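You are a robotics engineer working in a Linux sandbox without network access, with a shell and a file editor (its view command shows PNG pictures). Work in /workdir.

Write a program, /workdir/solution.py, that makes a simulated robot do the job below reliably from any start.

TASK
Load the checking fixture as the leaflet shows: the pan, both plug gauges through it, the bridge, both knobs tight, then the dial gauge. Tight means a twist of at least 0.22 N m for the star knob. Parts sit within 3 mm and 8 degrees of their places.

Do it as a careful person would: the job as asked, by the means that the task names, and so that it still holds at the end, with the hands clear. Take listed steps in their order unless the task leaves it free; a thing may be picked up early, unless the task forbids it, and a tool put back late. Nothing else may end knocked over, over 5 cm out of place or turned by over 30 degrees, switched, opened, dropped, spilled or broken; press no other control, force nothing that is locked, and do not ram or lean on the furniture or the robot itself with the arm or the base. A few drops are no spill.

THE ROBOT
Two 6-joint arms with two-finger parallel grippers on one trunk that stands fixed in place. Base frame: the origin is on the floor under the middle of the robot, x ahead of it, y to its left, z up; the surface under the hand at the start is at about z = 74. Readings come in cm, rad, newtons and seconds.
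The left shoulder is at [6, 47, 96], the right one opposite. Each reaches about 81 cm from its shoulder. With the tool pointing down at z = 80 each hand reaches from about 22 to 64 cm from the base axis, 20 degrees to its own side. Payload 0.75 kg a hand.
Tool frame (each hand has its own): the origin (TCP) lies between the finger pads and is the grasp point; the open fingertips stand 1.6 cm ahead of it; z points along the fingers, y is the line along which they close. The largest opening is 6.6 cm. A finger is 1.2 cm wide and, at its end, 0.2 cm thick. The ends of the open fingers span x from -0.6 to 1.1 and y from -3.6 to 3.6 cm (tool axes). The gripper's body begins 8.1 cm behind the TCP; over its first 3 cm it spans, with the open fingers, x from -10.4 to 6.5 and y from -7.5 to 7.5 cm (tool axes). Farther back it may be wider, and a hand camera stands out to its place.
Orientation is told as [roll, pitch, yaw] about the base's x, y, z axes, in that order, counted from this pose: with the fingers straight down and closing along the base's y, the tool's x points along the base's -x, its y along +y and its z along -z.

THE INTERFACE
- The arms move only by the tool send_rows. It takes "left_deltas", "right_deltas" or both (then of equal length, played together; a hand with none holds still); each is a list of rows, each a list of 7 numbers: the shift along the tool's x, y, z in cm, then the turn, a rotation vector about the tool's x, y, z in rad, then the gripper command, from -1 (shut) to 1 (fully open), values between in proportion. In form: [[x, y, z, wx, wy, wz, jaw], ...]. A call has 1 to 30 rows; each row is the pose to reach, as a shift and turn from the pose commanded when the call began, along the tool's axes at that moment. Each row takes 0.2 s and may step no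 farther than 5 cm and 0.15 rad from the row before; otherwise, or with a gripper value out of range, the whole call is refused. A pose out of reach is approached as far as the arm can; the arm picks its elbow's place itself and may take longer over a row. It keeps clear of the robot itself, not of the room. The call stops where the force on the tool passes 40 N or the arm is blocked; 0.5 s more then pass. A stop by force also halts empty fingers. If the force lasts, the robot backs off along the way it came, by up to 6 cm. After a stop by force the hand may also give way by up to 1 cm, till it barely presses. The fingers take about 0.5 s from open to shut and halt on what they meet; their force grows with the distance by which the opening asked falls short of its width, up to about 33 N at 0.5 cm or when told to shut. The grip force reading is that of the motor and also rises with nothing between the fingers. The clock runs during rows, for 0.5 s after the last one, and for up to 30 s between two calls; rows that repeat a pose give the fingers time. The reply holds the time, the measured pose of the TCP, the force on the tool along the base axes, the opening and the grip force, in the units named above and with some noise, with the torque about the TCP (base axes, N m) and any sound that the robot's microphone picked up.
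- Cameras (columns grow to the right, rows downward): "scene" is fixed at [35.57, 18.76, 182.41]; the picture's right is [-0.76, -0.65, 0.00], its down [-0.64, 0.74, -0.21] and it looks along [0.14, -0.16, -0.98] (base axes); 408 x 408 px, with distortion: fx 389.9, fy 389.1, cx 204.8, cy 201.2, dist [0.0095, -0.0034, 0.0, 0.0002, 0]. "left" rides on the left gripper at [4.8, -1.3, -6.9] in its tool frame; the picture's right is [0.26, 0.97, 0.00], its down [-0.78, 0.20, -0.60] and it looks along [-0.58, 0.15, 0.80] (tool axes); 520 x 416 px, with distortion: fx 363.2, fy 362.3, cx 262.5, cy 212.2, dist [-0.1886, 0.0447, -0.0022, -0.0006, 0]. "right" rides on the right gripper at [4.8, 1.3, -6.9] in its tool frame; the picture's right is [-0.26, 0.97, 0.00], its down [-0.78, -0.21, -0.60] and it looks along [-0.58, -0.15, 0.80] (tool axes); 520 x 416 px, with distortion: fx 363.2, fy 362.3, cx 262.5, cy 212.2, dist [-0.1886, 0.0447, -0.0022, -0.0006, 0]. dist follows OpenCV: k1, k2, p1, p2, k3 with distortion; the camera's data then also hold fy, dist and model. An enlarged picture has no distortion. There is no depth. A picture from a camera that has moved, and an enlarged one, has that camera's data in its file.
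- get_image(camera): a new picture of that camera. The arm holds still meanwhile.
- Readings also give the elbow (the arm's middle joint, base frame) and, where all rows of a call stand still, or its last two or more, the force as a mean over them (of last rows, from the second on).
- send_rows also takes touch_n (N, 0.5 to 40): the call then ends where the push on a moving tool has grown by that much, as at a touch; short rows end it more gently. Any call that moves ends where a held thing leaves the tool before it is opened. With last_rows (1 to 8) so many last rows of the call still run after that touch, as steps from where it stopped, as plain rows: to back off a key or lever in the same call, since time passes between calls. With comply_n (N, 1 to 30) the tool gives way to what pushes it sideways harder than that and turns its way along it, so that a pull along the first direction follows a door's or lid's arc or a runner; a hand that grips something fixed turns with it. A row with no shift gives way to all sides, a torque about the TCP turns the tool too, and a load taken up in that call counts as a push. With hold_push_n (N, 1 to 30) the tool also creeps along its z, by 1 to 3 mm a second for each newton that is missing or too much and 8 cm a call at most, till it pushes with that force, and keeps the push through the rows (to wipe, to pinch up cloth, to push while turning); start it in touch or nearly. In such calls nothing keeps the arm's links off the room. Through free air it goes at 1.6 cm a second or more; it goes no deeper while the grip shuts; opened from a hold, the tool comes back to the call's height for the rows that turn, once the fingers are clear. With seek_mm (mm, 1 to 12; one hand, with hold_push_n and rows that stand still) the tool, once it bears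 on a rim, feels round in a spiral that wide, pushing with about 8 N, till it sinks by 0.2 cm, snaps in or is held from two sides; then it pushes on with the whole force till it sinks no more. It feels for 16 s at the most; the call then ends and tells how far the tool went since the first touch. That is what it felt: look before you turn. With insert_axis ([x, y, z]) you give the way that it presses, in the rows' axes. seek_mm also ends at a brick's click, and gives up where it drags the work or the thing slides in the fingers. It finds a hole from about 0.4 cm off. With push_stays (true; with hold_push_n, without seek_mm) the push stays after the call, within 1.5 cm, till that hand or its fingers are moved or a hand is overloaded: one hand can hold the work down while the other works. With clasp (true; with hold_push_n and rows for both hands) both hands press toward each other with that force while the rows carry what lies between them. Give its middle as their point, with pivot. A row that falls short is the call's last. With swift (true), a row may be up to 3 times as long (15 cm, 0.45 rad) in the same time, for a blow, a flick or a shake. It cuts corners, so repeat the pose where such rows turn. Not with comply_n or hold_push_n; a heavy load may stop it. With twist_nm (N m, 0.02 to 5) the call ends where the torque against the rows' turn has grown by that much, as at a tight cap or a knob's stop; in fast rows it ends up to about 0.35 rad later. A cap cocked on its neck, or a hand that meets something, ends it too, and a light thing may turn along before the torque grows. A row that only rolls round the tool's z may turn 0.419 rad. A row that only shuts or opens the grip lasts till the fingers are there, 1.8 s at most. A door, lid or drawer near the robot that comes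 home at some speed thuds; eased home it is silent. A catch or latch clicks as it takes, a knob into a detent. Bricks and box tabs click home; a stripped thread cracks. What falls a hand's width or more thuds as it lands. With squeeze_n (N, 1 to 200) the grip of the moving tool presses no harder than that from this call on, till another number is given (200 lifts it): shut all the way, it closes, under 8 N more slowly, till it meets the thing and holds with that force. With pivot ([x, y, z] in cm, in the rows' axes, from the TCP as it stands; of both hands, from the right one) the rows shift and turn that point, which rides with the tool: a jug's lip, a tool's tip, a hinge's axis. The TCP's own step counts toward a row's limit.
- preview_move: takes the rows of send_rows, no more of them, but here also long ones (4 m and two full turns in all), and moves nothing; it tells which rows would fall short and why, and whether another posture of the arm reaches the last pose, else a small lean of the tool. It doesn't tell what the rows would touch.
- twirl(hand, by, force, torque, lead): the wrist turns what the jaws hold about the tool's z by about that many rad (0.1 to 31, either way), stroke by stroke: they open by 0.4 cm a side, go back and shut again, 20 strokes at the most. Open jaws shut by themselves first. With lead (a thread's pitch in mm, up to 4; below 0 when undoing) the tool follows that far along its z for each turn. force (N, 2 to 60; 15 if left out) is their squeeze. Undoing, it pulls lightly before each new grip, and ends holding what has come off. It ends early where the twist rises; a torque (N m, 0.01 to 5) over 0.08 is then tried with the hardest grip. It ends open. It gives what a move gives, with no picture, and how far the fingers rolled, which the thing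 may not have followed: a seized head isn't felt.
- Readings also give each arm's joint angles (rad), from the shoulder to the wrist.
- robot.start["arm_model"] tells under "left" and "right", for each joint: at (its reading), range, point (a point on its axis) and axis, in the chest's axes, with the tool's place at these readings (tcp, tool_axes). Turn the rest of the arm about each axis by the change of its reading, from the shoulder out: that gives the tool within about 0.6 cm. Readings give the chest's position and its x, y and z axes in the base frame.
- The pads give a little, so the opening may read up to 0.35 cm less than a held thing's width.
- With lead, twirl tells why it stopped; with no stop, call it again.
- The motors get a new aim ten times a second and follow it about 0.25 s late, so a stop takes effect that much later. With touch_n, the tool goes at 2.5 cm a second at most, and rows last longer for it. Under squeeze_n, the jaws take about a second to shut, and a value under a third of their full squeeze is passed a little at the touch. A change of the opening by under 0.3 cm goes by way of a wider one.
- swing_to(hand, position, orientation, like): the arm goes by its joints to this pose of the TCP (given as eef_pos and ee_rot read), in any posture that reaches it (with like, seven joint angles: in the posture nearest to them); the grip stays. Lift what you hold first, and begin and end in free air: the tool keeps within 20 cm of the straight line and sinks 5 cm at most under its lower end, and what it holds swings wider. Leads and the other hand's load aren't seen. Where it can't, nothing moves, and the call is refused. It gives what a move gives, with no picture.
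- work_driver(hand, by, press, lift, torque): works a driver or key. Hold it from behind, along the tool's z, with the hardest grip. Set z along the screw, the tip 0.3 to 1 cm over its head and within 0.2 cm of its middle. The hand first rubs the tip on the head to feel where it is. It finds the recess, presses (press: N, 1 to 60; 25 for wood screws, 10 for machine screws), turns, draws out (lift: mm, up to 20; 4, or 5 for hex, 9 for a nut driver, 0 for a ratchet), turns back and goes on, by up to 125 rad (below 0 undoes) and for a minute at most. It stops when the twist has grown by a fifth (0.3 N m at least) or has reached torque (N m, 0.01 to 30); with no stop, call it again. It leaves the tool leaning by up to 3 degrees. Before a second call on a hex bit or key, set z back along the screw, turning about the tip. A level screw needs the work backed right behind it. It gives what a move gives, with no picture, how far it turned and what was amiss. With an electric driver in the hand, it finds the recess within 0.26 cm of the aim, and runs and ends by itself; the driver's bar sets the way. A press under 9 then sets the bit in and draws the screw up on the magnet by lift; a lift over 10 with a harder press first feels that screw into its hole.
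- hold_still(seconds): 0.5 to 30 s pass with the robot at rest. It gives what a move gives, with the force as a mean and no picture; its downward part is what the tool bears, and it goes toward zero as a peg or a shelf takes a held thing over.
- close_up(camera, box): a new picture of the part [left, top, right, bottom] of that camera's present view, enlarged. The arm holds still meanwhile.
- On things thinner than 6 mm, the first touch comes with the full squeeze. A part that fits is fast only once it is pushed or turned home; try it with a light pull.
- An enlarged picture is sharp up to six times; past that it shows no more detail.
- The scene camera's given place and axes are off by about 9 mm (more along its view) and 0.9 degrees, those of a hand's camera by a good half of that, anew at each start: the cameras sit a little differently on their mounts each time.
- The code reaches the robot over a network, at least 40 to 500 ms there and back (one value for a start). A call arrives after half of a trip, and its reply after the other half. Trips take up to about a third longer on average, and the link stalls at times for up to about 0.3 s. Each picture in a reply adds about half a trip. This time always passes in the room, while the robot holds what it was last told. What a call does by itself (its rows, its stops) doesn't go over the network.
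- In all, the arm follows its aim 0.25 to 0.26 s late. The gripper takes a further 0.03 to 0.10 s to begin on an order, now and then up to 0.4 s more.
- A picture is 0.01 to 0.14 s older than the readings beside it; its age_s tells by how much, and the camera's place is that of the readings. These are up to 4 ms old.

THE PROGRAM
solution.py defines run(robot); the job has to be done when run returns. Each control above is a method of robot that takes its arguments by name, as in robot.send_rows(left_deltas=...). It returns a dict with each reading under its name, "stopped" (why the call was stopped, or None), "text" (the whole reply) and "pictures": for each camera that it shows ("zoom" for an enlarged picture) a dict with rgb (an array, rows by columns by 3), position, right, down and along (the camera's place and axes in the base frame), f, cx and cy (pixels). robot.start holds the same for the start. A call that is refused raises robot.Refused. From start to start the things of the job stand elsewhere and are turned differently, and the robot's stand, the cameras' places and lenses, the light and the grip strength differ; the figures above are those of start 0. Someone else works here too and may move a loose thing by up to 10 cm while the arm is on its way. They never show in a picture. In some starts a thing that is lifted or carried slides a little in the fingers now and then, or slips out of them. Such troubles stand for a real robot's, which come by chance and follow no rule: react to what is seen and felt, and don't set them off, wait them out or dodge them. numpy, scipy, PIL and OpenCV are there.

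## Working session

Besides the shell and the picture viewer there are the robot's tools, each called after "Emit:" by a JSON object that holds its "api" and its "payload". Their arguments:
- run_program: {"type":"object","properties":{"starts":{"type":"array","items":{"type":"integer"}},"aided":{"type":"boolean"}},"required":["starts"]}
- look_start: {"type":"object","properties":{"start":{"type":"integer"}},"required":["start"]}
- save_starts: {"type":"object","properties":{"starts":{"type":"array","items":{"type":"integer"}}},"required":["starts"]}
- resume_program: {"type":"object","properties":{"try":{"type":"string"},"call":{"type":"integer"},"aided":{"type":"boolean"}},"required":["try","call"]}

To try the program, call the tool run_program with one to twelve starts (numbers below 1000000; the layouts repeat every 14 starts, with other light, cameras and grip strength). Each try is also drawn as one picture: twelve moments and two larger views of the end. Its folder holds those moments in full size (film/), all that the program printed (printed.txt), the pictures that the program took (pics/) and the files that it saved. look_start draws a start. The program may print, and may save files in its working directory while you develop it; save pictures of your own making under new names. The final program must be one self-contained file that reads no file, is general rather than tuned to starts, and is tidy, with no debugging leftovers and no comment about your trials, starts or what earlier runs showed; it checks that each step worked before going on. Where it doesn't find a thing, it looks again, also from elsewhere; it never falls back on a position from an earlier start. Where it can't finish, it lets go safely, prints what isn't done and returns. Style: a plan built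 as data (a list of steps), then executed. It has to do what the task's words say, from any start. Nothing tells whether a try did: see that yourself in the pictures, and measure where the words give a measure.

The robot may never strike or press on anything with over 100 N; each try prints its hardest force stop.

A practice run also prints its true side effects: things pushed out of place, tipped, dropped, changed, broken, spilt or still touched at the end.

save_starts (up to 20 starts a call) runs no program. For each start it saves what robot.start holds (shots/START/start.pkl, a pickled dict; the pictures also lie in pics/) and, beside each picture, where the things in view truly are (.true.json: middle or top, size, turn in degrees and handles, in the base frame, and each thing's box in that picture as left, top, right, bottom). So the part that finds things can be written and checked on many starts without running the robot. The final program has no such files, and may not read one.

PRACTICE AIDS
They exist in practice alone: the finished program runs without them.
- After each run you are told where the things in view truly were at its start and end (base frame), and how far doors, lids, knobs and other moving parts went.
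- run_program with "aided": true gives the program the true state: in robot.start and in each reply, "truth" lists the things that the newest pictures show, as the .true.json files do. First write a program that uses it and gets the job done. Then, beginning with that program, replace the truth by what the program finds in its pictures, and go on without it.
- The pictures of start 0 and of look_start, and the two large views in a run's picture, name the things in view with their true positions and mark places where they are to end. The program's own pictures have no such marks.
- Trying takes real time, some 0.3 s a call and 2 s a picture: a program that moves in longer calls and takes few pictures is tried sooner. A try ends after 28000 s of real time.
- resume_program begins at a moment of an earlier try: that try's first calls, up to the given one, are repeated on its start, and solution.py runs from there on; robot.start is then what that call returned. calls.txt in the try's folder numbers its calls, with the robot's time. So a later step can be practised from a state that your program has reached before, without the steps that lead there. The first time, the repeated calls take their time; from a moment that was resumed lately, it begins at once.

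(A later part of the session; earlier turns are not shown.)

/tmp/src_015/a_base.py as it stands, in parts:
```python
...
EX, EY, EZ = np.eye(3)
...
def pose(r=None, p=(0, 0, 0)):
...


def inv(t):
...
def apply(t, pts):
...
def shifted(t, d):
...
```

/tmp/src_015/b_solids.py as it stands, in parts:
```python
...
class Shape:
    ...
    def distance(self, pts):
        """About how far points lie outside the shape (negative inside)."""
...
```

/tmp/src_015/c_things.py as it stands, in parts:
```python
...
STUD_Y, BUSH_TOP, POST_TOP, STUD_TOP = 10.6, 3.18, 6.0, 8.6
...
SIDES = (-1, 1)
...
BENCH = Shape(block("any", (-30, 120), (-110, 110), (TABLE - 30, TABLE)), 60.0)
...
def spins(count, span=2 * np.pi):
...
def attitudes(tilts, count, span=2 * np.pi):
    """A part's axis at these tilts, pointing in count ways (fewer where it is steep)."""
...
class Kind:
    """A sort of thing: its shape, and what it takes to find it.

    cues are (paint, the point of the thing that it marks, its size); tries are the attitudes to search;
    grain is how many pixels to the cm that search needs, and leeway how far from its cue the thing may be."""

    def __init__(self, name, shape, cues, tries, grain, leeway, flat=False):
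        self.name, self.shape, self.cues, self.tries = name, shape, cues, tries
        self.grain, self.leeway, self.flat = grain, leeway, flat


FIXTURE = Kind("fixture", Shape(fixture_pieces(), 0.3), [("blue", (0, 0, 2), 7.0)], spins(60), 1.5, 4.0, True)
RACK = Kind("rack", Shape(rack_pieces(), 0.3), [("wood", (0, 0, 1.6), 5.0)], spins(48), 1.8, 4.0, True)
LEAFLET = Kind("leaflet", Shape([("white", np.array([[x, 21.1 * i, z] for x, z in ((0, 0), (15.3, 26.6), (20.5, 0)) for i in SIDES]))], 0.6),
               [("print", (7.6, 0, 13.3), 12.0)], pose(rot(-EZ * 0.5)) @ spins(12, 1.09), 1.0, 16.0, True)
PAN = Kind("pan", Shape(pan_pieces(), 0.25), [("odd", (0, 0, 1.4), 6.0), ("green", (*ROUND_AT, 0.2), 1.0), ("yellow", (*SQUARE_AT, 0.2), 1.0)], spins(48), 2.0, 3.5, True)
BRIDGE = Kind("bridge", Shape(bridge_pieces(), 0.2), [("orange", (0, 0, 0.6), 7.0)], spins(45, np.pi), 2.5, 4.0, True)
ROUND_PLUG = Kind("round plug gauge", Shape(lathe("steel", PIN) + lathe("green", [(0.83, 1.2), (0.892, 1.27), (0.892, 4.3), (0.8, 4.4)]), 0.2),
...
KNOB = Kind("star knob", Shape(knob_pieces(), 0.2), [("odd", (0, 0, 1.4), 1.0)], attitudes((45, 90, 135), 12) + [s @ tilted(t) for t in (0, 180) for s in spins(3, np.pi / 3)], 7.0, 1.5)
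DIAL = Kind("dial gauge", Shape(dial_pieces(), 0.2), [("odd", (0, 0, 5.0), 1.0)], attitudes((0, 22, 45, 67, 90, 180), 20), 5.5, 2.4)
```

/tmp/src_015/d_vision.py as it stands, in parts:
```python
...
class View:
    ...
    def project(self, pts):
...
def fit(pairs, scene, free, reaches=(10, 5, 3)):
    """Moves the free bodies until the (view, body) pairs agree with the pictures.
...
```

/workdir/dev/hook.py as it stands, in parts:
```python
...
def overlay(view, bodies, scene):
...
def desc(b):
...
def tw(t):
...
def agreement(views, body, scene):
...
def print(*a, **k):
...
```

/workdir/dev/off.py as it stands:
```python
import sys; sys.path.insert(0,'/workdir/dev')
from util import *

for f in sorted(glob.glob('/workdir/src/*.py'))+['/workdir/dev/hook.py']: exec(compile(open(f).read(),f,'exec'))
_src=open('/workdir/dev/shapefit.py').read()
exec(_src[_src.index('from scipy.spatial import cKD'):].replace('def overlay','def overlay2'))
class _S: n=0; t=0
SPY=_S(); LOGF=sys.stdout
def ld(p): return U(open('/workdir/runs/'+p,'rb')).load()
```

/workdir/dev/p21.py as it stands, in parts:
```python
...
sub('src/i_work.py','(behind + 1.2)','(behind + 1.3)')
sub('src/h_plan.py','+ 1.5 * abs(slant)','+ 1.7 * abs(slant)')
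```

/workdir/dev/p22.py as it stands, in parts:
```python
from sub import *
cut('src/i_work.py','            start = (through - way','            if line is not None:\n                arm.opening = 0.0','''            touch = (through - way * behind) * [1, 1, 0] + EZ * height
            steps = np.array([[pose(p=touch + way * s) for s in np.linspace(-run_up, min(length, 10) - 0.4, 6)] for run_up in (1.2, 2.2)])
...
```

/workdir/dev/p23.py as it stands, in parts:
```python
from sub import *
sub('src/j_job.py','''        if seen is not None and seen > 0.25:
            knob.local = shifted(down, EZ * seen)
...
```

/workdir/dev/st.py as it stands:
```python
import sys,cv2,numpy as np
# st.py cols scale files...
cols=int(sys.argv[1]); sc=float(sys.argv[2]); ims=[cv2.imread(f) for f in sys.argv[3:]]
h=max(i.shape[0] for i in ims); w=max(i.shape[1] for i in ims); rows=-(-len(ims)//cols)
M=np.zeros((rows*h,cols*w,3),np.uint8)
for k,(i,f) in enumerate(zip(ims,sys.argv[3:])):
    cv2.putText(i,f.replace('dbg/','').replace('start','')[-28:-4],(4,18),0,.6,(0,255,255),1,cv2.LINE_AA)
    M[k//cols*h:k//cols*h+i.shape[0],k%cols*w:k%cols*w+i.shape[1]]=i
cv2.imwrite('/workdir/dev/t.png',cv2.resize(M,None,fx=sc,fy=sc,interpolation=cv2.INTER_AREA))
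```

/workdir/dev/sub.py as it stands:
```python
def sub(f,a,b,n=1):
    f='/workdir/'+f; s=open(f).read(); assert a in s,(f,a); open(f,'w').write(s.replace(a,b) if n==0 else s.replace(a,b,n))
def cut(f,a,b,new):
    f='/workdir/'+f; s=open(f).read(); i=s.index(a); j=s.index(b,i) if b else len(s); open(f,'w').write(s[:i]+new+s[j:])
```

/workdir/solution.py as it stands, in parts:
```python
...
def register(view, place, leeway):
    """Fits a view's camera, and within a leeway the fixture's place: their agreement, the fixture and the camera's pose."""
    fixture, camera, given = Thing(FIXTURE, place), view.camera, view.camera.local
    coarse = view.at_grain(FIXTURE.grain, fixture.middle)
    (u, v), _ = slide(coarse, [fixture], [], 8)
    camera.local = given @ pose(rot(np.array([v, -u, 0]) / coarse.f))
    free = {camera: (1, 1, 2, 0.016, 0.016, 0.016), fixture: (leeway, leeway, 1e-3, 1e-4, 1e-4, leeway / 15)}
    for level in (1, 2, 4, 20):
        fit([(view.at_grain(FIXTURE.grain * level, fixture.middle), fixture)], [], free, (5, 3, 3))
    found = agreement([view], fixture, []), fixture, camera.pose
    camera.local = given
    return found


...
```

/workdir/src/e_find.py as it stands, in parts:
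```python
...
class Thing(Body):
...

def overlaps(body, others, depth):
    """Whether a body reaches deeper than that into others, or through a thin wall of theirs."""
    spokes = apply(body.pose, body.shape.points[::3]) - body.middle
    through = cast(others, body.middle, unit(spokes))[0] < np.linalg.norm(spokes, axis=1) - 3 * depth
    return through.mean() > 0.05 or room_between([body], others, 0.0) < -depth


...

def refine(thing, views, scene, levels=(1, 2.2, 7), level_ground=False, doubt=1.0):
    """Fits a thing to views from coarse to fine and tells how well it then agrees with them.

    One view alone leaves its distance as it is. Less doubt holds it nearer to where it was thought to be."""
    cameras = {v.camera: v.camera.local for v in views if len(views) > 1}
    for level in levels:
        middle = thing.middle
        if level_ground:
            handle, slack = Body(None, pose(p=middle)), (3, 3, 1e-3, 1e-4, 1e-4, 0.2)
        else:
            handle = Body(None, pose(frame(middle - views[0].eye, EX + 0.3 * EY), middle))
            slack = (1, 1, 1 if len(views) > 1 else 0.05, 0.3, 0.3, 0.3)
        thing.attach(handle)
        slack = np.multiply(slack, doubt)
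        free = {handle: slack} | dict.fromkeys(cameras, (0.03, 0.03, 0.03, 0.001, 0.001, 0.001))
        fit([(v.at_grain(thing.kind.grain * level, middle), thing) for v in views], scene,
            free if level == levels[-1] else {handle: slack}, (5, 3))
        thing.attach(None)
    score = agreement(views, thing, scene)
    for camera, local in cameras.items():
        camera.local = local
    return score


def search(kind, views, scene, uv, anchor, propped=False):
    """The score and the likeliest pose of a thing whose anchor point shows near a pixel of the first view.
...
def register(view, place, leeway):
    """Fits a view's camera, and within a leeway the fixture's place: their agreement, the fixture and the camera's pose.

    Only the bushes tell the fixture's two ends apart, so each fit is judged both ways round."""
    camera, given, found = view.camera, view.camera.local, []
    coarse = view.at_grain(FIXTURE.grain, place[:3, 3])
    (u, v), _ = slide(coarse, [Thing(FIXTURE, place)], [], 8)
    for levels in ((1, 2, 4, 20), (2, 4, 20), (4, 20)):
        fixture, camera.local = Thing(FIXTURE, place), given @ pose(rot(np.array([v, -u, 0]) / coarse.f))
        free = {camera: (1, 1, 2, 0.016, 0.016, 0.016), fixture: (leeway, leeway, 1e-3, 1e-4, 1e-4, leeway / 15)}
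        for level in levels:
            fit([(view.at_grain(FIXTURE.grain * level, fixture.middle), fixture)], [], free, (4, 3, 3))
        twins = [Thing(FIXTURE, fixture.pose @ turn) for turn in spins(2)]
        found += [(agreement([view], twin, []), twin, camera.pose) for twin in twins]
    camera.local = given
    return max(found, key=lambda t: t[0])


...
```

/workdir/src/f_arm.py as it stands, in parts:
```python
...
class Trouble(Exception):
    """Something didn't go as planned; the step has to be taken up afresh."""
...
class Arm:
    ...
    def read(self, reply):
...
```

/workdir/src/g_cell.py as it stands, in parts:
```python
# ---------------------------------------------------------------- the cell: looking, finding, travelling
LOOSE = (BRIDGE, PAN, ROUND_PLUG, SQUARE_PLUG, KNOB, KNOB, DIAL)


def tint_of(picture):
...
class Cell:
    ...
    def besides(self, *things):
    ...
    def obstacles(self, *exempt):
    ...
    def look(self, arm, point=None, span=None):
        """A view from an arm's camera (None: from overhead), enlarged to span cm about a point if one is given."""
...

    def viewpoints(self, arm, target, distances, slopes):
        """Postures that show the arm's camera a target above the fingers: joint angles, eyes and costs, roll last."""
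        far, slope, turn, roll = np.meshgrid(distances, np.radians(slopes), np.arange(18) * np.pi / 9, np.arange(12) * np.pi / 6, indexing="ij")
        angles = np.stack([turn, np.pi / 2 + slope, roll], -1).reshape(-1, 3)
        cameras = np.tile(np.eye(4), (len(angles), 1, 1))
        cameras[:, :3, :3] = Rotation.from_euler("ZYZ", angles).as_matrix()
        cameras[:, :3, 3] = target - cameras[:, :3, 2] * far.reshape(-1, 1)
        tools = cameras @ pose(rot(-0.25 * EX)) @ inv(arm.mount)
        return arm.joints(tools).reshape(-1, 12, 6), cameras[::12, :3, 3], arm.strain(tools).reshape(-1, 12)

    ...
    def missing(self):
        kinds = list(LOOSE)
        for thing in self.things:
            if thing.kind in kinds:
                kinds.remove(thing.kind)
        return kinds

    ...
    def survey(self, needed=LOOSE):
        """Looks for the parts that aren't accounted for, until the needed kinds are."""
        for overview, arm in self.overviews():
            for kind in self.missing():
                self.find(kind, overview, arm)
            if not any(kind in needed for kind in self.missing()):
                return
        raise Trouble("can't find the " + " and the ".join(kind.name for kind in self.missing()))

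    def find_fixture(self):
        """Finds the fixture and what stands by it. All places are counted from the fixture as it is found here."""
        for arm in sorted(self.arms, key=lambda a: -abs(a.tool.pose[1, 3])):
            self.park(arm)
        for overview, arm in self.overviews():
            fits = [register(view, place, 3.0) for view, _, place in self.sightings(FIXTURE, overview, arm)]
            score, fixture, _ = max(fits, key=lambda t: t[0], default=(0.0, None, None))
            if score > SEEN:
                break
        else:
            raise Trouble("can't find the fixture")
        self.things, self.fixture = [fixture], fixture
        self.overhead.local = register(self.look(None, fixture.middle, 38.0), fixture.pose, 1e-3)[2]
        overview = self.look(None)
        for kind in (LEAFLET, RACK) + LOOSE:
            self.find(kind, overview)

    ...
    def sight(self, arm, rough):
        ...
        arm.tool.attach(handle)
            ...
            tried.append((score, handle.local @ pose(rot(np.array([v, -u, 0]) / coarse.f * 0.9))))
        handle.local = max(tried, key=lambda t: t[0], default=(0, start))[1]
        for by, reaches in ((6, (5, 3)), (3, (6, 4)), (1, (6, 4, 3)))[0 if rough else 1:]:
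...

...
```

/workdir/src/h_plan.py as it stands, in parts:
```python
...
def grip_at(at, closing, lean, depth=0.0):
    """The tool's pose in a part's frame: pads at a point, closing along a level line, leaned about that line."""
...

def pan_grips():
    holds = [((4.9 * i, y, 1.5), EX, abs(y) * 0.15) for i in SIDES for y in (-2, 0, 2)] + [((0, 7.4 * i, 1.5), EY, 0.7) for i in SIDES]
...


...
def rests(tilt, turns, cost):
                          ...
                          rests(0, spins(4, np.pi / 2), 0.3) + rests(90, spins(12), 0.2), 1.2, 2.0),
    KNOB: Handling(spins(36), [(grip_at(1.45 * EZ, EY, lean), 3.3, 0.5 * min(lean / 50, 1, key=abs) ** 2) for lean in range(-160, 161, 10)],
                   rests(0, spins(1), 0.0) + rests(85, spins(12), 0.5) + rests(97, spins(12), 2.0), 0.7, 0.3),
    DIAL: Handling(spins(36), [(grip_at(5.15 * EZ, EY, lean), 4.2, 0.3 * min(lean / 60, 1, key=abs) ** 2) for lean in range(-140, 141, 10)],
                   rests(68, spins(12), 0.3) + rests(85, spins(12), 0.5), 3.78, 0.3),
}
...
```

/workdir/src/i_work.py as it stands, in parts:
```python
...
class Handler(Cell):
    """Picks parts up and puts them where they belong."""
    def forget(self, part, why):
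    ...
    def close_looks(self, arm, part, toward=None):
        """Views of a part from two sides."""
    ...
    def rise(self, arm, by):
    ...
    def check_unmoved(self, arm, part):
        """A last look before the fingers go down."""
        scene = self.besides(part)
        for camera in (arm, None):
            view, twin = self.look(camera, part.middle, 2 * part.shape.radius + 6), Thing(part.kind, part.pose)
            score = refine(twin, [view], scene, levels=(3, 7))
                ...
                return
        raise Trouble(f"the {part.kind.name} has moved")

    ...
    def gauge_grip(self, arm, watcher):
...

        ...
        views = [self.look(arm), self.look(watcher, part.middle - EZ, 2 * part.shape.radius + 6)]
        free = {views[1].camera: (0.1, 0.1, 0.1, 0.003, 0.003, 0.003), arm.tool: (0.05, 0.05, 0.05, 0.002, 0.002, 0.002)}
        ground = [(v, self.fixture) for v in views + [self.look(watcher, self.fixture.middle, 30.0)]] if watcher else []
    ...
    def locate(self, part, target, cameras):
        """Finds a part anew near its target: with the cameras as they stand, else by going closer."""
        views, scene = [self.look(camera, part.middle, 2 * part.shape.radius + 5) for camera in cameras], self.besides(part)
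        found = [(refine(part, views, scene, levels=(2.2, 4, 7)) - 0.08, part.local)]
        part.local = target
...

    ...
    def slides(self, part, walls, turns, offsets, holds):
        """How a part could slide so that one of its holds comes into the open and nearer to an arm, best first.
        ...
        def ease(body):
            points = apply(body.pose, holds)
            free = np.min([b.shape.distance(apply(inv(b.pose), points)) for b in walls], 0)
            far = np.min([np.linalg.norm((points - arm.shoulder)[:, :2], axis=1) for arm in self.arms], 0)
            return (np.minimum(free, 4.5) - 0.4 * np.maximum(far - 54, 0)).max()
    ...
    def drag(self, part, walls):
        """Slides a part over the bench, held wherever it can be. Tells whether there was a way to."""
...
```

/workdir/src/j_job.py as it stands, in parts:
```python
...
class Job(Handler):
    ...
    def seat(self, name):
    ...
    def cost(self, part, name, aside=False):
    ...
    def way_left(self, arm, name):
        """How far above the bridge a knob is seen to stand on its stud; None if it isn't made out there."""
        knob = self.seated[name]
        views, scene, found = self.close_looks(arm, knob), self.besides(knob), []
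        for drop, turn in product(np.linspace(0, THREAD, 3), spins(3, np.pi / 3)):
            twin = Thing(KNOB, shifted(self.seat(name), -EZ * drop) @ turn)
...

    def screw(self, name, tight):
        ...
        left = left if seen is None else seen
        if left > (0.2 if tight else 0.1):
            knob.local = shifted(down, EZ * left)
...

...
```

View /workdir/dev/t.png

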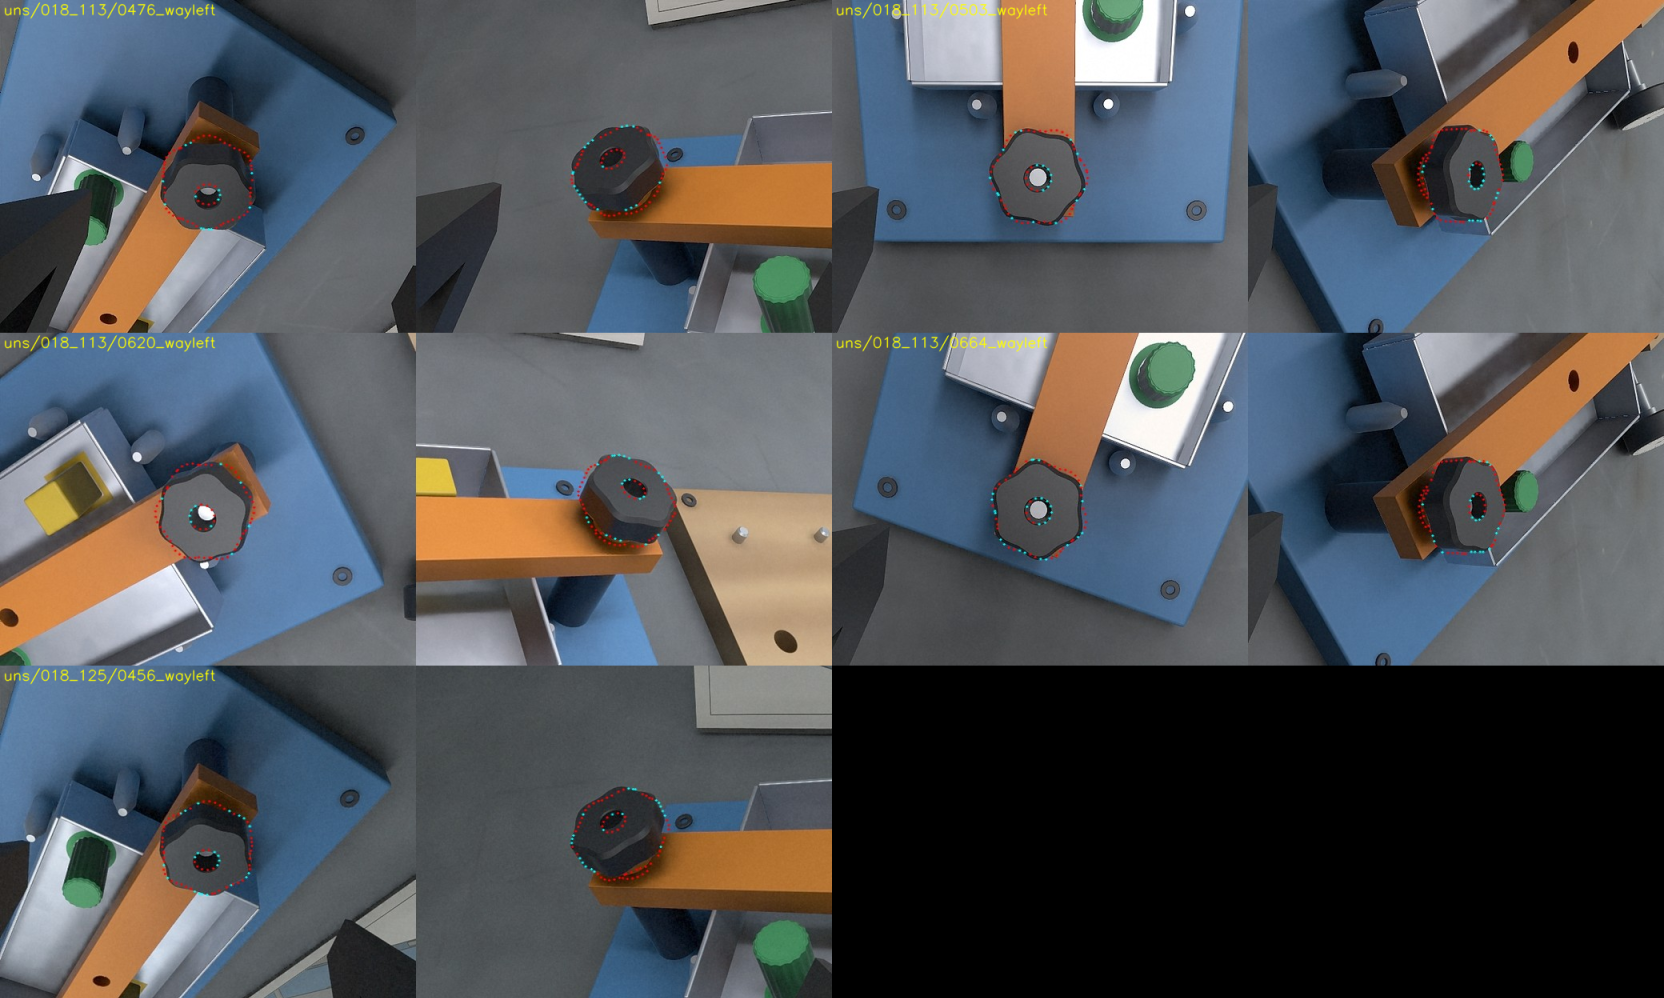

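```bash
cd /workdir && export OMP_NUM_THREADS=1; PYTHONPATH=dev python3 - <<'E'
from sub import *
# look-alike poses
sub('src/c_things.py','''    grain is how many pixels to the cm that search needs, and leeway how far from its cue the thing may be."""

    def __init__(self, name, shape, cues, tries, grain, leeway, flat=False):
        self.name, self.shape, self.cues, self.tries = name, shape, cues, tries
        self.grain, self.leeway, self.flat = grain, leeway, flat
''','''    grain is how many pixels to the cm that search needs, and leeway how far from its cue the thing may be;
    mixups are the moves that leave most of its outline as it is."""

    def __init__(self, name, shape, cues, tries, grain, leeway, flat=False, mixups=()):
        self.name, self.shape, self.cues, self.tries = name, shape, cues, tries
        self.grain, self.leeway, self.flat, self.mixups = grain, leeway, flat, mixups
''')
sub('src/c_things.py','spins(60), 1.5, 4.0, True)','spins(60), 1.5, 4.0, True, HALF_TURN)')
sub('src/c_things.py','spins(48), 1.8, 4.0, True)','spins(48), 1.8, 4.0, True, HALF_TURN)')
sub('src/c_things.py','spins(48), 2.0, 3.5, True)','spins(48), 2.0, 3.5, True, HALF_TURN)')
sub('src/c_things.py','spins(45, np.pi), 2.5, 4.0, True)','spins(45, np.pi), 2.5, 4.0, True,\n              [pose(p=side * STUD_Y * EY) for side in SIDES])')
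sub('src/c_things.py','FIXTURE = Kind(','HALF_TURN = spins(2)[1:]\nFIXTURE = Kind(')
sub('src/e_find.py','def refine(','''def judge(thing, views, scene):
    """How well a thing agrees with views, once it is put right if it was mixed up end for end or hole for hole."""
    fitted = thing.local
    found = [(agreement(views, thing, scene), fitted)]
    for mixup in thing.kind.mixups:
        thing.local = fitted @ mixup
        found.append((agreement(views, thing, scene) - 0.02, thing.local))
    score, thing.local = best_of(found)
    return score


def refine(''')
sub('src/e_find.py','''    score = agreement(views, thing, scene)
    for camera, local''','''    score = judge(thing, views, scene)
    for camera, local''')
sub('src/e_find.py','''        twins = [Thing(FIXTURE, fixture.pose @ turn) for turn in spins(2)]
        found += [(agreement([view], twin, []), twin, camera.pose) for twin in twins]
''','''        found.append((judge(fixture, [view], []), fixture, camera.pose))
''')
sub('src/e_find.py',''' and the camera's pose.

    Only the bushes tell the fixture's two ends apart, so each fit is judged both ways round."""''',''' and the camera's pose."""''')
sub('src/e_find.py','def overlaps(','''def best_of(scored):
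    return max(scored, key=lambda entry: entry[0])


def overlaps(''')
import re,glob
for f in glob.glob('src/*.py'):
    s=open(f).read(); n=re.sub(r'max\((\w+), key=lambda t: t\[0\]\)',r'best_of(\1)',s); n=re.sub(r'max\(score for score, _ in (\w+)\)',r'best_of(\1)[0]',n)
    if n!=s: open(f,'w').write(n)
sub('src/g_cell.py','max(fits, key=lambda t: t[0], default=(0.0, None, None))','best_of(fits + [(0.0, None, None)])')
sub('src/g_cell.py','max(tried, key=lambda t: t[0], default=(0, start))[1]','best_of(tried + [(0.0, start)])[1]')
# furniture is looked for again
sub('src/g_cell.py','''        kinds = list(LOOSE)
''','''        kinds = [LEAFLET, RACK, *LOOSE]
''')
sub('src/g_cell.py','for kind in (LEAFLET, RACK) + LOOSE:','for kind in self.missing():')
# anchoring
sub('src/g_cell.py','    def viewpoints(','''    def anchor(self, views, *others):
        """Corrects the cameras of views by what they show of the fixture, and of other things in known places."""
        for view in views:
            fit([(view, body) for body in (self.fixture, *others)], self.things, {view.camera: CAMERA_DOUBT}, (10, 5, 3))
        return views

    def viewpoints(''')
sub('src/g_cell.py','KNOB, KNOB, DIAL)\n','KNOB, KNOB, DIAL)\nCAMERA_DOUBT = (0.1, 0.1, 0.1, 0.003, 0.003, 0.003)\n')
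sub('src/i_work.py','views[1].camera: (0.1, 0.1, 0.1, 0.003, 0.003, 0.003)','views[1].camera: CAMERA_DOUBT')
sub('src/i_work.py','''        views, scene = [self.look(camera, part.middle, 2 * part.shape.radius + 5) for camera in cameras], self.besides(part)
''','''        scene = self.besides(part)
        views = self.anchor([self.look(camera, part.middle, 2 * part.shape.radius + 7) for camera in cameras])
''')
sub('src/i_work.py','''        raise Trouble(f"the {part.kind.name} has moved")''','''        self.rise(arm, 6.0)
        self.forget(part, "has moved")''')
sub('src/j_job.py','''        knob = self.seated[name]
        views, scene, found = self.close_looks(arm, knob), self.besides(knob), []
''','''        knob, bridge = self.seated[name], self.seated["bridge"]
        bridge.local = self.seat("bridge")
        views, scene, found = self.anchor(self.close_looks(arm, knob), bridge), self.besides(knob), []
''')
sub('src/j_job.py','(0.2 if tight else 0.1)','(0.2 if tight else 0.06)')
sub('src/i_work.py','''            free = np.min([b.shape.distance(apply(inv(b.pose), points)) for b in walls], 0)
            far = np.min([np.linalg.norm((points''','''            free = np.min([b.shape.distance(apply(inv(b.pose), points + EZ * up)) - up / 2 for b in walls for up in (0, 9)], 0)
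            far = np.min([np.linalg.norm((points''')
E
cat > dev/t9.py <<'E'
from off import *
c,L,a=ld('018_start114/dbg/0346_inspect.pkl'); part=a[1]; views=L[-2:]; scene=c.besides(part)
print(search(part.kind,views,scene,views[0].project(part.middle),(0,0,.6))[0])
s,part.local=search(part.kind,views,scene,views[0].project(part.middle),(0,0,.6)); print(s,desc(part))
print(c.cost(part,'bridge'))
walls=[b for b in c.obstacles(part) if b.shape is not BENCH]
class Stop(Exception): pass
def th(self,arm,part,goal,w,o): print('take_hold',arm.name,tw(goal)); raise Stop
Handler.take_hold=th
for dx in (0,-2,-4,-5):
    keep=part.local; part.local=shifted(keep,EX*dx)
    print(dx,c.slides(part, walls, part.pose @ spins(36), [0], [part.shape.centre])[:2]); t0=time.time()
    try: print(c.drag(part,walls))
    except Stop: pass
    print(time.time()-t0); part.local=keep
# locate with anchoring
for f in sorted(glob.glob('/workdir/runs/018*/dbg/*locate.pkl'))[::2]:
    out=[]
    for var in (0,1):
        c,L,(part,target,cams)=ld(f[len('/workdir/runs/'):]); views=L[-len(cams):]; scene=c.besides(part)
        if var: c.anchor(views)
        found = [(refine(part, views, scene, levels=(2.2, 4, 7)) - 0.08, part.local)]
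        part.local = target
        found.append((refine(part, views, scene, levels=(7,), doubt=0.05), part.local))
        out.append([(round(s,2),10*(apply(t,part.shape.centre)-apply(target,part.shape.centre)).round(2)) for s,t in found])
    print(f.split('/')[3],part.kind.name[:6],*[f'{s} {d}' for o in out for s,d in o])
E
cd dev; python3 t9.py
```

```text
0.04461204479777846
0.04461204479777846 bridge [26.17 -0.86 74.59] tilt 0.0
[0 0s] route bridge inf 
inf
0 [[array([ 0.63, -0.78, -0.  ]), 0, np.float64(4.0)], [array([ 0.75, -0.66, -0.  ]), 0, np.float64(4.0)]]
take_hold left [262.64 -10.55 760.85]mm [127.85 125.88 -13.  ]deg
2.563988447189331
-2 [[array([ 0.75, -0.66, -0.  ]), 0, np.float64(6.0)], [array([ 0.86, -0.52, -0.  ]), 0, np.float64(6.0)]]
take_hold left [243.05   9.45 760.85]mm [127.85 125.88 -13.  ]deg
1.9841651916503906
-4 [[array([ 0.86, -0.52, -0.  ]), 0, np.float64(8.0)], [array([ 0.93, -0.36, -0.  ]), 0, np.float64(8.0)]]
False
24.641242504119873
-5 [[array([ 0.93, -0.36, -0.  ]), 0, np.float64(8.0)], [array([ 0.98, -0.19, -0.  ]), 0, np.float64(8.0)]]
False
23.357670068740845
018_start112 pan 0.57 [ 0.1  0.5 -0.6] 0.66 [ 0.1  0.4 -0.4] 0.56 [-0.2  0.5 -0.4] 0.66 [-0.1  0.4 -0.3]
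018_start113 pan 0.56 [ 0.3 -0.7 -1.6] 0.66 [ 0.2 -0.3 -0.9] 0.57 [ 0.9 -0.7 -0.6] 0.64 [ 0.6 -0.5 -0.3]
018_start113 square 0.58 [-0.   1.3 -1.6] 0.4 [ 0.   0.2 -0.1] 0.55 [0.3 1.1 0.2] 0.57 [0.2 0.2 0. ]
018_start113 star k 0.5 [ 0.4  0.5 -0.3] 0.59 [ 0.3  0.3 -0.1] 0.5 [0.3 0.4 0. ] 0.59 [0.2 0.3 0.1]
018_start114 pan 0.58 [-0.  -0.4 -1.1] 0.66 [-0.  -0.4 -0.7] 0.58 [ 0.3 -0.5 -0.5] 0.66 [ 0.2 -0.4 -0.4]
018_start115 pan 0.54 [-0.2  0.7 -1.3] 0.62 [-0.1  0.5 -0.7] 0.57 [ 0.3  0.7 -0.6] 0.65 [ 0.3  0.5 -0.2]
018_start115 square 0.26 [-1.1  0.7  2.1] 0.35 [-0.   0.4  0. ] 0.42 [0.5 0.5 0.1] 0.5 [0.3 0.3 0. ]
018_start115 star k 0.52 [-0.2  0.3 -0.3] 0.59 [-0.1  0.2 -0.2] 0.54 [ 0.2  0.3 -0.3] 0.6 [ 0.1  0.2 -0.2]
018_start115 dial g 0.57 [ 0.   0.1 -0.5] 0.65 [ 0.   0.1 -0.5] 0.56 [ 0.2 -0.2  0. ] 0.65 [ 0.2 -0.1 -0.2]
018_start118 round  0.48 [-0.6  0.1  0.5] 0.57 [-0.2  0.   0.1] 0.46 [ 0.  -0.3  0.1] 0.53 [ 0.  -0.2  0.1]
018_start118 bridge 0.39 [ 0.1 -1.  -1.6] 0.46 [-0.1 -0.5 -0.7] 0.39 [ 0.4 -0.5  0.1] 0.46 [ 0.3 -0.3  0.1]
018_start118 star k 0.44 [ 0.2  0.  -1.2] 0.45 [ 0.   0.1 -0.7] 0.43 [ 0.2 -0.  -1.3] 0.48 [ 0.2  0.1 -0.8]
018_start120 pan 0.55 [ 0.5 -0.4 -2. ] 0.63 [ 0.4 -0.2 -0.7] 0.56 [ 0.6 -0.3 -1. ] 0.64 [ 0.5 -0.2 -0.4]
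018_start121 pan 0.5 [ 0.7 -0.1 -1.1] 0.58 [ 0.6 -0.1 -0.5] 0.51 [ 0.8 -0.2 -0.9] 0.6 [ 0.7 -0.2 -0.4]
018_start122 pan 0.5 [ 0.3  0.8 -1.3] 0.59 [ 0.3  0.5 -0.7] 0.52 [ 0.9  0.9 -0.4] 0.58 [ 0.6  0.7 -0.3]
018_start122 square 0.5 [0.1 1.9 1.5] 0.54 [0.1 0.3 0.4] 0.44 [-0.2  1.6  0.9] 0.56 [0.1 0.2 0.2]
018_start122 star k 0.58 [ 0.3  0.2 -0.6] 0.62 [ 0.2  0.2 -0.3] 0.56 [ 0.6  0.2 -0.6] 0.6 [ 0.4  0.2 -0.2]
018_start123 pan 0.55 [ 0.8  0.3 -1.4] 0.63 [ 0.6  0.3 -0.8] 0.55 [ 0.8  0.2 -1. ] 0.65 [ 0.5  0.2 -0.5]
018_start123 square 0.52 [0.4 0.7 0.3] 0.62 [0.3 0.4 0.2] 0.47 [-0.   0.8  0.7] 0.6 [0.1 0.3 0.3]
018_start123 star k 0.58 [-0.1  0.4 -0.9] 0.63 [-0.2  0.2 -0.5] 0.58 [ 0.1  0.1 -0.5] 0.63 [-0.   0.  -0.3]
018_start123 dial g 0.33 [2.4 1.1 1.6] 0.66 [ 0.   0.5 -0.2] 0.6 [-0.1  0.5  0.3] 0.7 [-0.   0.3 -0.1]
018_start125 round  0.7 [ 0.5 -0.5 -0.5] 0.78 [ 0.2 -0.2 -0.1] 0.71 [ 0.2 -0.   0.1] 0.79 [ 0.2 -0.   0. ]
018_start125 bridge 0.48 [ 0.5 -1.  -0.3] 0.56 [ 0.4 -0.6 -0.2] 0.46 [ 0.8 -0.6  0.1] 0.53 [ 0.6 -0.3  0. ]
018_start125 star k 0.48 [ 0.5  0.5 -0.3] 0.56 [ 0.3  0.3 -0.1] 0.47 [ 0.4  0.4 -0.1] 0.54 [ 0.3  0.3 -0. ]
```

```bash
cd /workdir && sed -n 186,215p runs/018_start113/log.txt | cut -c1-160; sed -n 256,264p runs/018_start113/log.txt | cut -c1-160; ls runs/018_start113/pics | grep png | awk -F_ '$1>686 && $1<795' | tr '\n' ' '
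```

```text
[684 1141s] PRINT INJECT drop dial g [50.14 -4.14 89.05] tilt 11.7 [-0.75 -2.31 15.05]
[686 1144s] PRINT Trying again: the right arm was stopped on its way
[696 1144s] find dial gauge NONE
[707 1164s] find dial gauge NONE
[715 1164s] find dial gauge NONE
[719 1164s] find dial gauge NONE
[722 1164s] find dial gauge NONE
[727 1164s] find dial gauge NONE
[729 1164s] find dial gauge NONE
[731 1164s] find dial gauge NONE
[733 1164s] find dial gauge NONE
[735 1164s] find dial gauge NONE
[736 1164s] find dial gauge NONE
[737 1164s] find dial gauge NONE
[741 1206s] find dial gauge NONE
[751 1214s] find dial gauge NONE
[757 1228s] find dial gauge NONE
[762 1235s] find dial gauge NONE
[769 1242s] find dial gauge NONE
[774 1254s] find dial gauge NONE
[779 1259s] find dial gauge NONE
[783 1265s] find dial gauge NONE
[786 1270s] find dial gauge NONE
[790 1274s] find dial gauge NONE
[790 1274s] PRINT Trying again: can't find the dial gauge
[799 1274s] find dial gauge NONE
[810 1291s] find dial gauge NONE
[818 1291s] find dial gauge NONE
[822 1291s] find dial gauge NONE
[825 1291s] find dial gauge NONE
[996 1512s] PRINT Trying again: can't find the dial gauge
[1005 1512s] find dial gauge NONE
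[1016 1528s] find dial gauge NONE
[1024 1528s] find dial gauge dial g [46.92 -1.25 80.19] tilt 23.7
[1024 1528s] route dial g 0.7 r@s0(48,-1) lean17 a40 o1.8 c0.3 > r@0(51,-2) lean40 a40 o1.8 c0.4
[1030 1558s] fail inspect dial g [48.13 -0.65 82.14] tilt 172.1 0.1187713740925383
[1030 1558s] PRINT Trying again: the dial gauge isn't where it was
[1039 1558s] find dial gauge NONE
[1049 1579s] find dial gauge NONE
716_zoom.png 720_zoom.png 724_zoom.png 727_zoom.png 731_zoom.png 738_zoom.png 739_zoom.png 744_zoom.png 745_zoom.png 746_zoom.png 747_zoom.png 748_zoom.png 749_zoom.png 750_zoom.png 751_zoom.png 752_zoom.png 756_zoom.png 757_zoom.png 758_zoom.png 759_zoom.png 760_zoom.png 761_zoom.png 762_zoom.png 763_zoom.png 764_zoom.png 765_zoom.png 766_zoom.png 767_zoom.png 768_zoom.png 769_zoom.png 770_zoom.png 771_zoom.png 772_zoom.png 773_zoom.png 774_zoom.png 775_zoom.png 776_zoom.png 777_zoom.png 778_zoom.png 779_zoom.png 780_zoom.png 781_zoom.png 782_zoom.png 783_zoom.png 784_zoom.png 785_zoom.png 786_zoom.png 787_zoom.png 788_zoom.png 789_zoom.png 790_zoom.png 791_zoom.png 792_zoom.png 793_zoom.png 794_zoom.png 
```

```bash
cd /workdir && P=runs/018_start113/pics; python3 dev/st.py 4 0.9 $P/716_zoom.png $P/739_zoom.png $P/744_zoom.png $P/745_zoom.png $P/746_zoom.png $P/747_zoom.png $P/792_zoom.png $P/793_zoom.png
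```

```text
(no output)
```

View /workdir/dev/t.png

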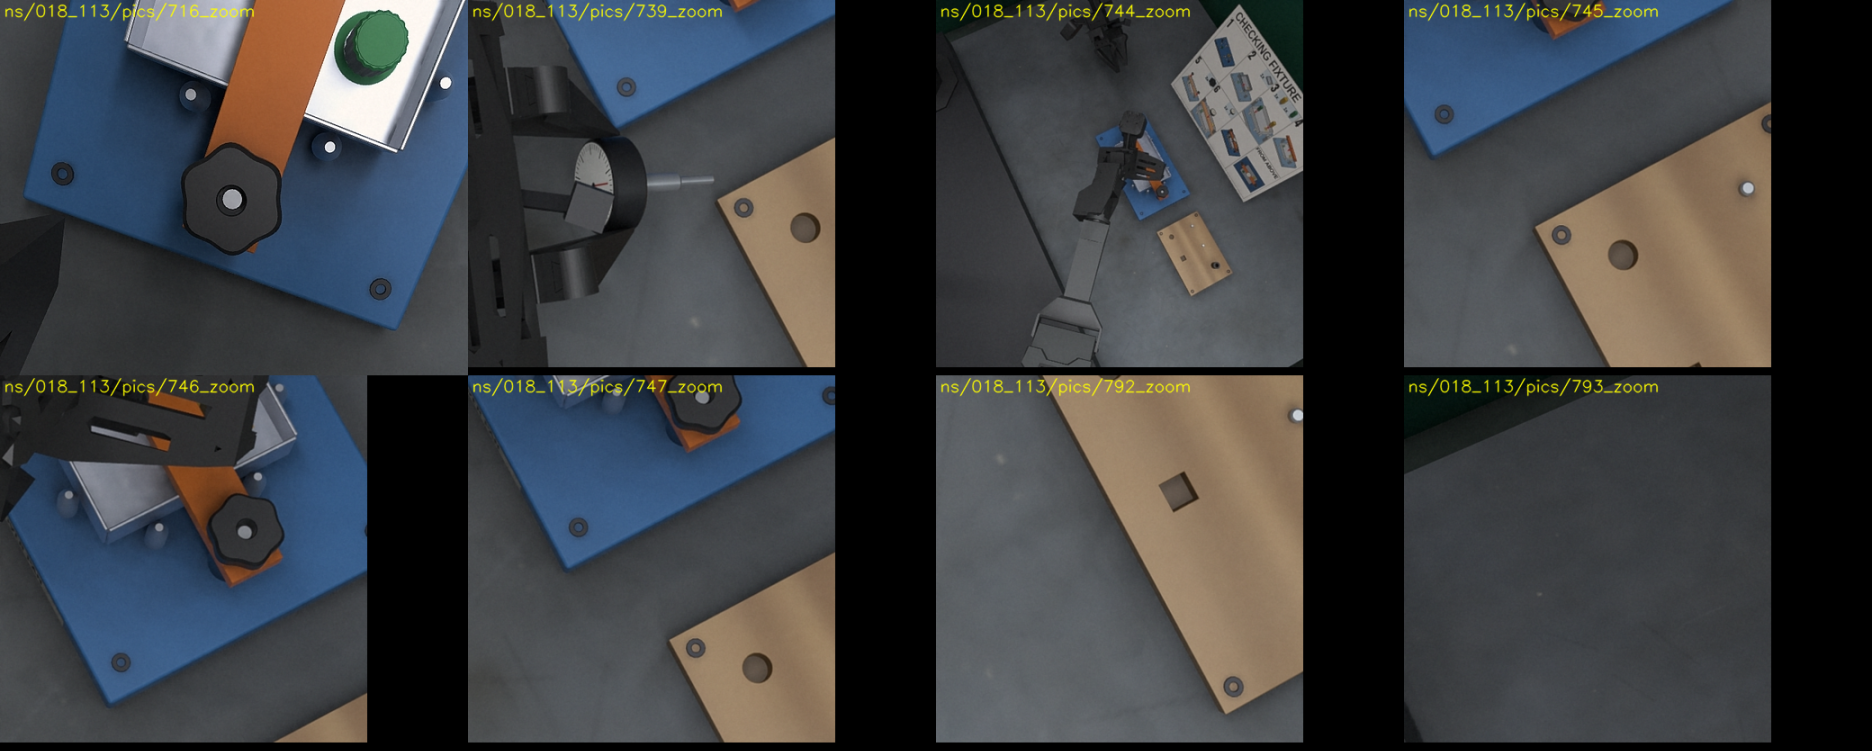

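```bash
cd /workdir && P=runs/018_start113/pics; python3 dev/st.py 5 0.8 $P/75[6-9]_zoom.png $P/76[0-9]_zoom.png runs/018_start113/dbg/1030_FAILinspect.jpg
```

```text
(no output)
```

View /workdir/dev/t.png

```text
read_image /workdir/dev/t.png failed: ret.returncode=1, ret.stderr=b'convert: the picture is 4160x998 pixels; each side may be at most 4096\n'
```

```bash
cd /workdir && P=runs/018_start113/pics; python3 dev/st.py 5 0.75 $P/75[6-9]_zoom.png $P/76[0-9]_zoom.png $P/770_zoom.png
```

```text
(no output)
```

View /workdir/dev/t.png

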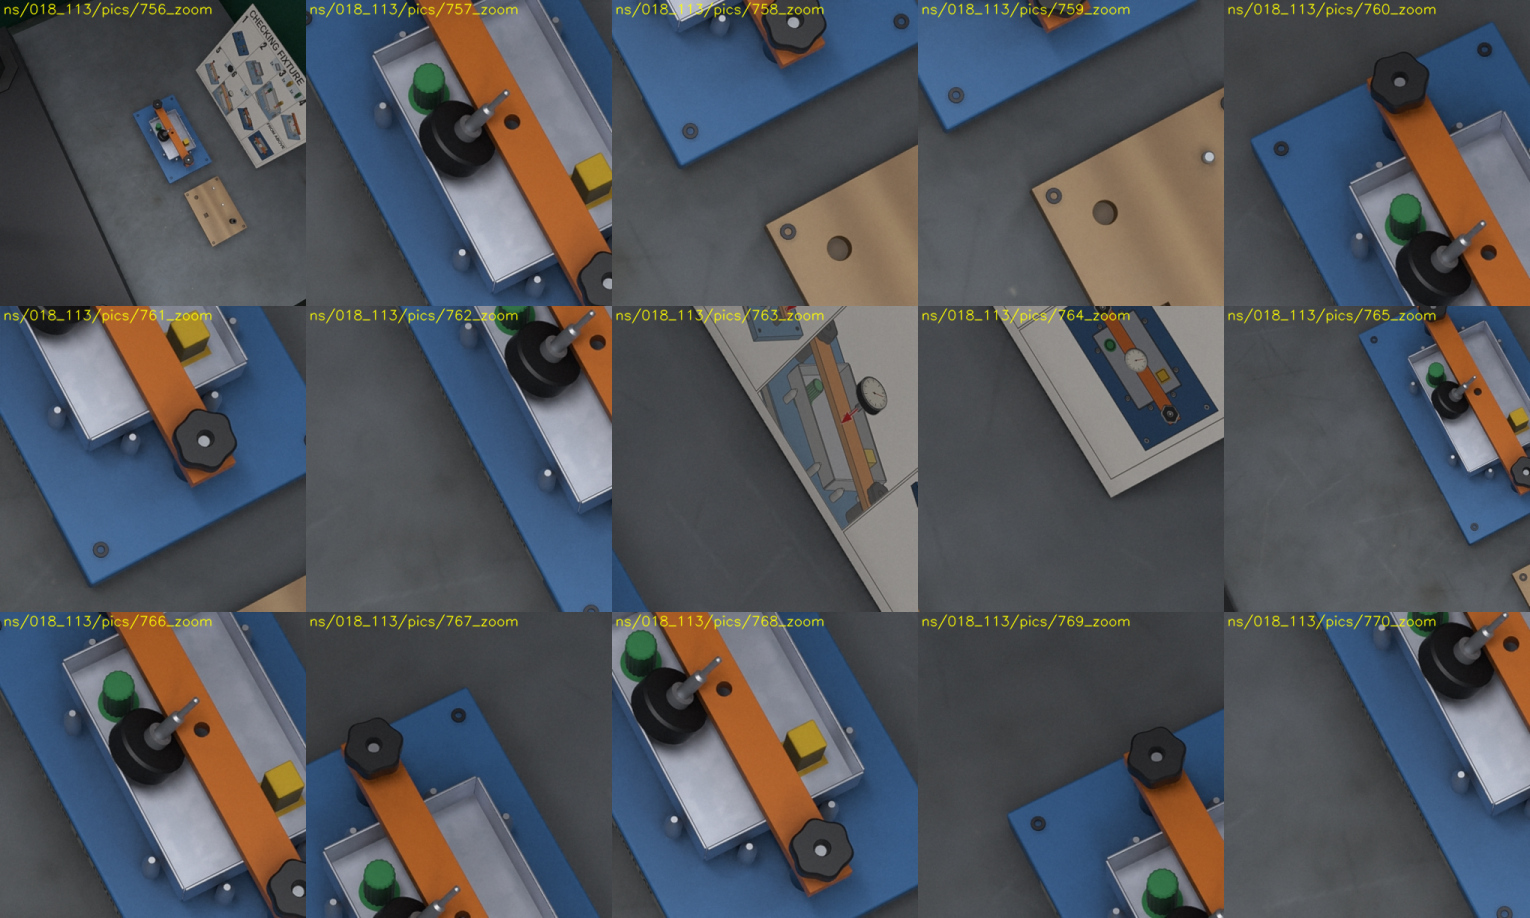

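```bash
cd /workdir && export OMP_NUM_THREADS=1; PYTHONPATH=dev python3 - <<'E'
from sub import *
sub('src/c_things.py','attitudes((0, 22, 45, 67, 90, 180), 20)','attitudes((0, 22, 45, 67, 90, 120, 150, 180), 20)')
sub('src/h_plan.py','''[(grip_at(5.15 * EZ, EY, lean), 4.2, 0.3 * min(lean / 60, 1, key=abs) ** 2) for lean in range(-140, 141, 10)],
                   rests(68''','''dial_grips(), rests(68''')
sub('src/h_plan.py','''[(grip_at(1.45 * EZ, EY, lean), 3.3, 0.5 * min(lean / 50, 1, key=abs) ** 2) for lean in range(-160, 161, 10)],
                   rests(0''','''knob_grips(), rests(0''')
sub('src/h_plan.py','def pan_grips(','''def knob_grips():
    return [(grip_at(1.45 * EZ, EY, lean), 3.3, 0.5 * min(abs(lean) / 50, 1) ** 2) for lean in range(-160, 161, 10)]


def dial_grips():
    by_case = [(grip_at(5.15 * EZ, EY, lean), 4.2, 0.3 * min(abs(lean) / 60, 1) ** 2) for lean in range(-140, 141, 10)]
    return by_case + [(grip_at(2.8 * EZ, EY, lean), 0.8, 2.0) for lean in range(90, 271, 15)]


def pan_grips(''')
E
cat > dev/t9.py <<'E'
from off import *
c,L,a=ld('018_start113/dbg/1030_inspect.pkl'); part=a[1]; views=L[-2:]; scene=c.besides(part)
s,part.local=search(part.kind,views,scene,views[0].project(np.array([48,0,80.])),(0,0,5)); print(s,desc(part))
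ims=[overlay(v,[part],scene) for v in views]
print(c.cost(part,'dial'))
for r in ('112','120'):
    f=sorted(glob.glob(f'/workdir/runs/018_start{r}/dbg/*_inspect.pkl'))[-1]
    c,L,a=ld(f[len('/workdir/runs/'):]); part=a[1]; print(f,desc(part),apply(inv(c.fixture.pose),part.middle),[x.shoulder for x in c.arms])
    ims+=[overlay(v,[part],c.things) for v in L[-2:]]
cv2.imwrite('t.png',np.vstack([np.hstack(ims[0::2]),np.hstack(ims[1::2])])[:,:,::-1])
E
cd dev; python3 t9.py; cd ..; grep -v "^.*route.*inf" runs/018_start112/log.txt | sed -n '/INJECT drop square/,$p' | cut -c1-170 | head -24
```

```text
0.6272831351124475 dial g [49.28 -0.95 81.48] tilt 145.7
[0 0s] route dial g 4.9 r@s115(47,-1) lean29 a120 o1.8 c2.7 > r@82(55,-53) lean52 a120 o1.8 c0.4 > r@82(55,-55) lean38 a30 o1.8 c0.1 > r@0(51,-2) lean30 a30 o1.8 c0.1
4.865876292601903
/workdir/runs/018_start112/dbg/0298_inspect.pkl square [64.05 -0.95 76.85] tilt 89.8 [ 7.08 -5.15  2.85] [array([ 6.48, 47.26, 96.02]), array([  6.26, -46.62,  96.04])]
/workdir/runs/018_start120/dbg/0331_inspect.pkl square [61.66 -7.05 74.84] tilt 89.9 [10.22 -5.83  0.84] [array([ 4.48, 46.22, 96.11]), array([  6.12, -47.57,  95.98])]
[208 363s] PRINT INJECT drop square [63.12 -3.9  86.11] tilt 3.7 [ 6.14 -8.1  12.1 ]
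[210 365s] PRINT Trying again: the right arm was stopped on its way
[213 366s] find square plug gauge square [63.12 -4.04 78.23] tilt 3.7
[213 366s] route square 6.9 r@s59(63,-4) lean35 a40 o1.8 c4.6 > r@0(59,-1) lean40 a40 o0.7 c2.3
[219 388s] inspect right square [63.05 -3.96 78.18] tilt 0.3 moved [-0.07  0.08 -0.05] low 1.98 score 0.62
[219 388s] route square 6.8 r@s59(63,-4) lean36 a40 o1.8 c4.5 > r@0(59,-1) lean40 a40 o0.7 c2.3
[229 419s] settle 4 [ 0.09  0.17 -0.99]
[231 427s]   ! send_rows stopped in row 8 (right hand): the force on the tool passed its limit at 40 N (the readings are from after the stop); the commanded pose is now t
[231 427s] PRINT Trying again: the right arm was stopped on its way
[234 428s] find square plug gauge square [64.05 -0.92 76.89] tilt 90.9
[242 442s] inspect right square [64.07 -0.93 76.8 ] tilt 89.8 moved [ 0.02 -0.01 -0.1 ] low 1.96 score 0.59
[242 442s] PRINT Trying again: there is no way to take the square plug gauge
[248 453s] inspect right square [64.03 -0.97 76.86] tilt 90.0 moved [-0.04 -0.03  0.06] low 2.02 score 0.58
[248 453s] PRINT Trying again: there is no way to take the square plug gauge
[252 461s] inspect right square [64.03 -0.93 76.81] tilt 89.8 moved [ 0.    0.04 -0.05] low 1.97 score 0.50
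[252 461s] PRINT Trying again: there is no way to take the square plug gauge
[258 471s] inspect right square [64.05 -0.96 76.85] tilt 89.9 moved [ 0.02 -0.03  0.04] low 2.01 score 0.59
[258 471s] PRINT Trying again: there is no way to take the square plug gauge
[262 478s] inspect right square [64.04 -0.95 76.81] tilt 89.9 moved [-0.01  0.   -0.03] low 1.97 score 0.52
[262 478s] PRINT Trying again: there is no way to take the square plug gauge
[268 488s] inspect right square [64.03 -0.96 76.82] tilt 89.8 moved [-0.01 -0.01  0.  ] low 1.98 score 0.58
[268 488s] PRINT Trying again: there is no way to take the square plug gauge
[272 496s] inspect right square [64.08 -0.91 76.73] tilt 89.6 moved [ 0.05  0.05 -0.09] low 1.89 score 0.65
[272 496s] PRINT Trying again: there is no way to take the square plug gauge
```

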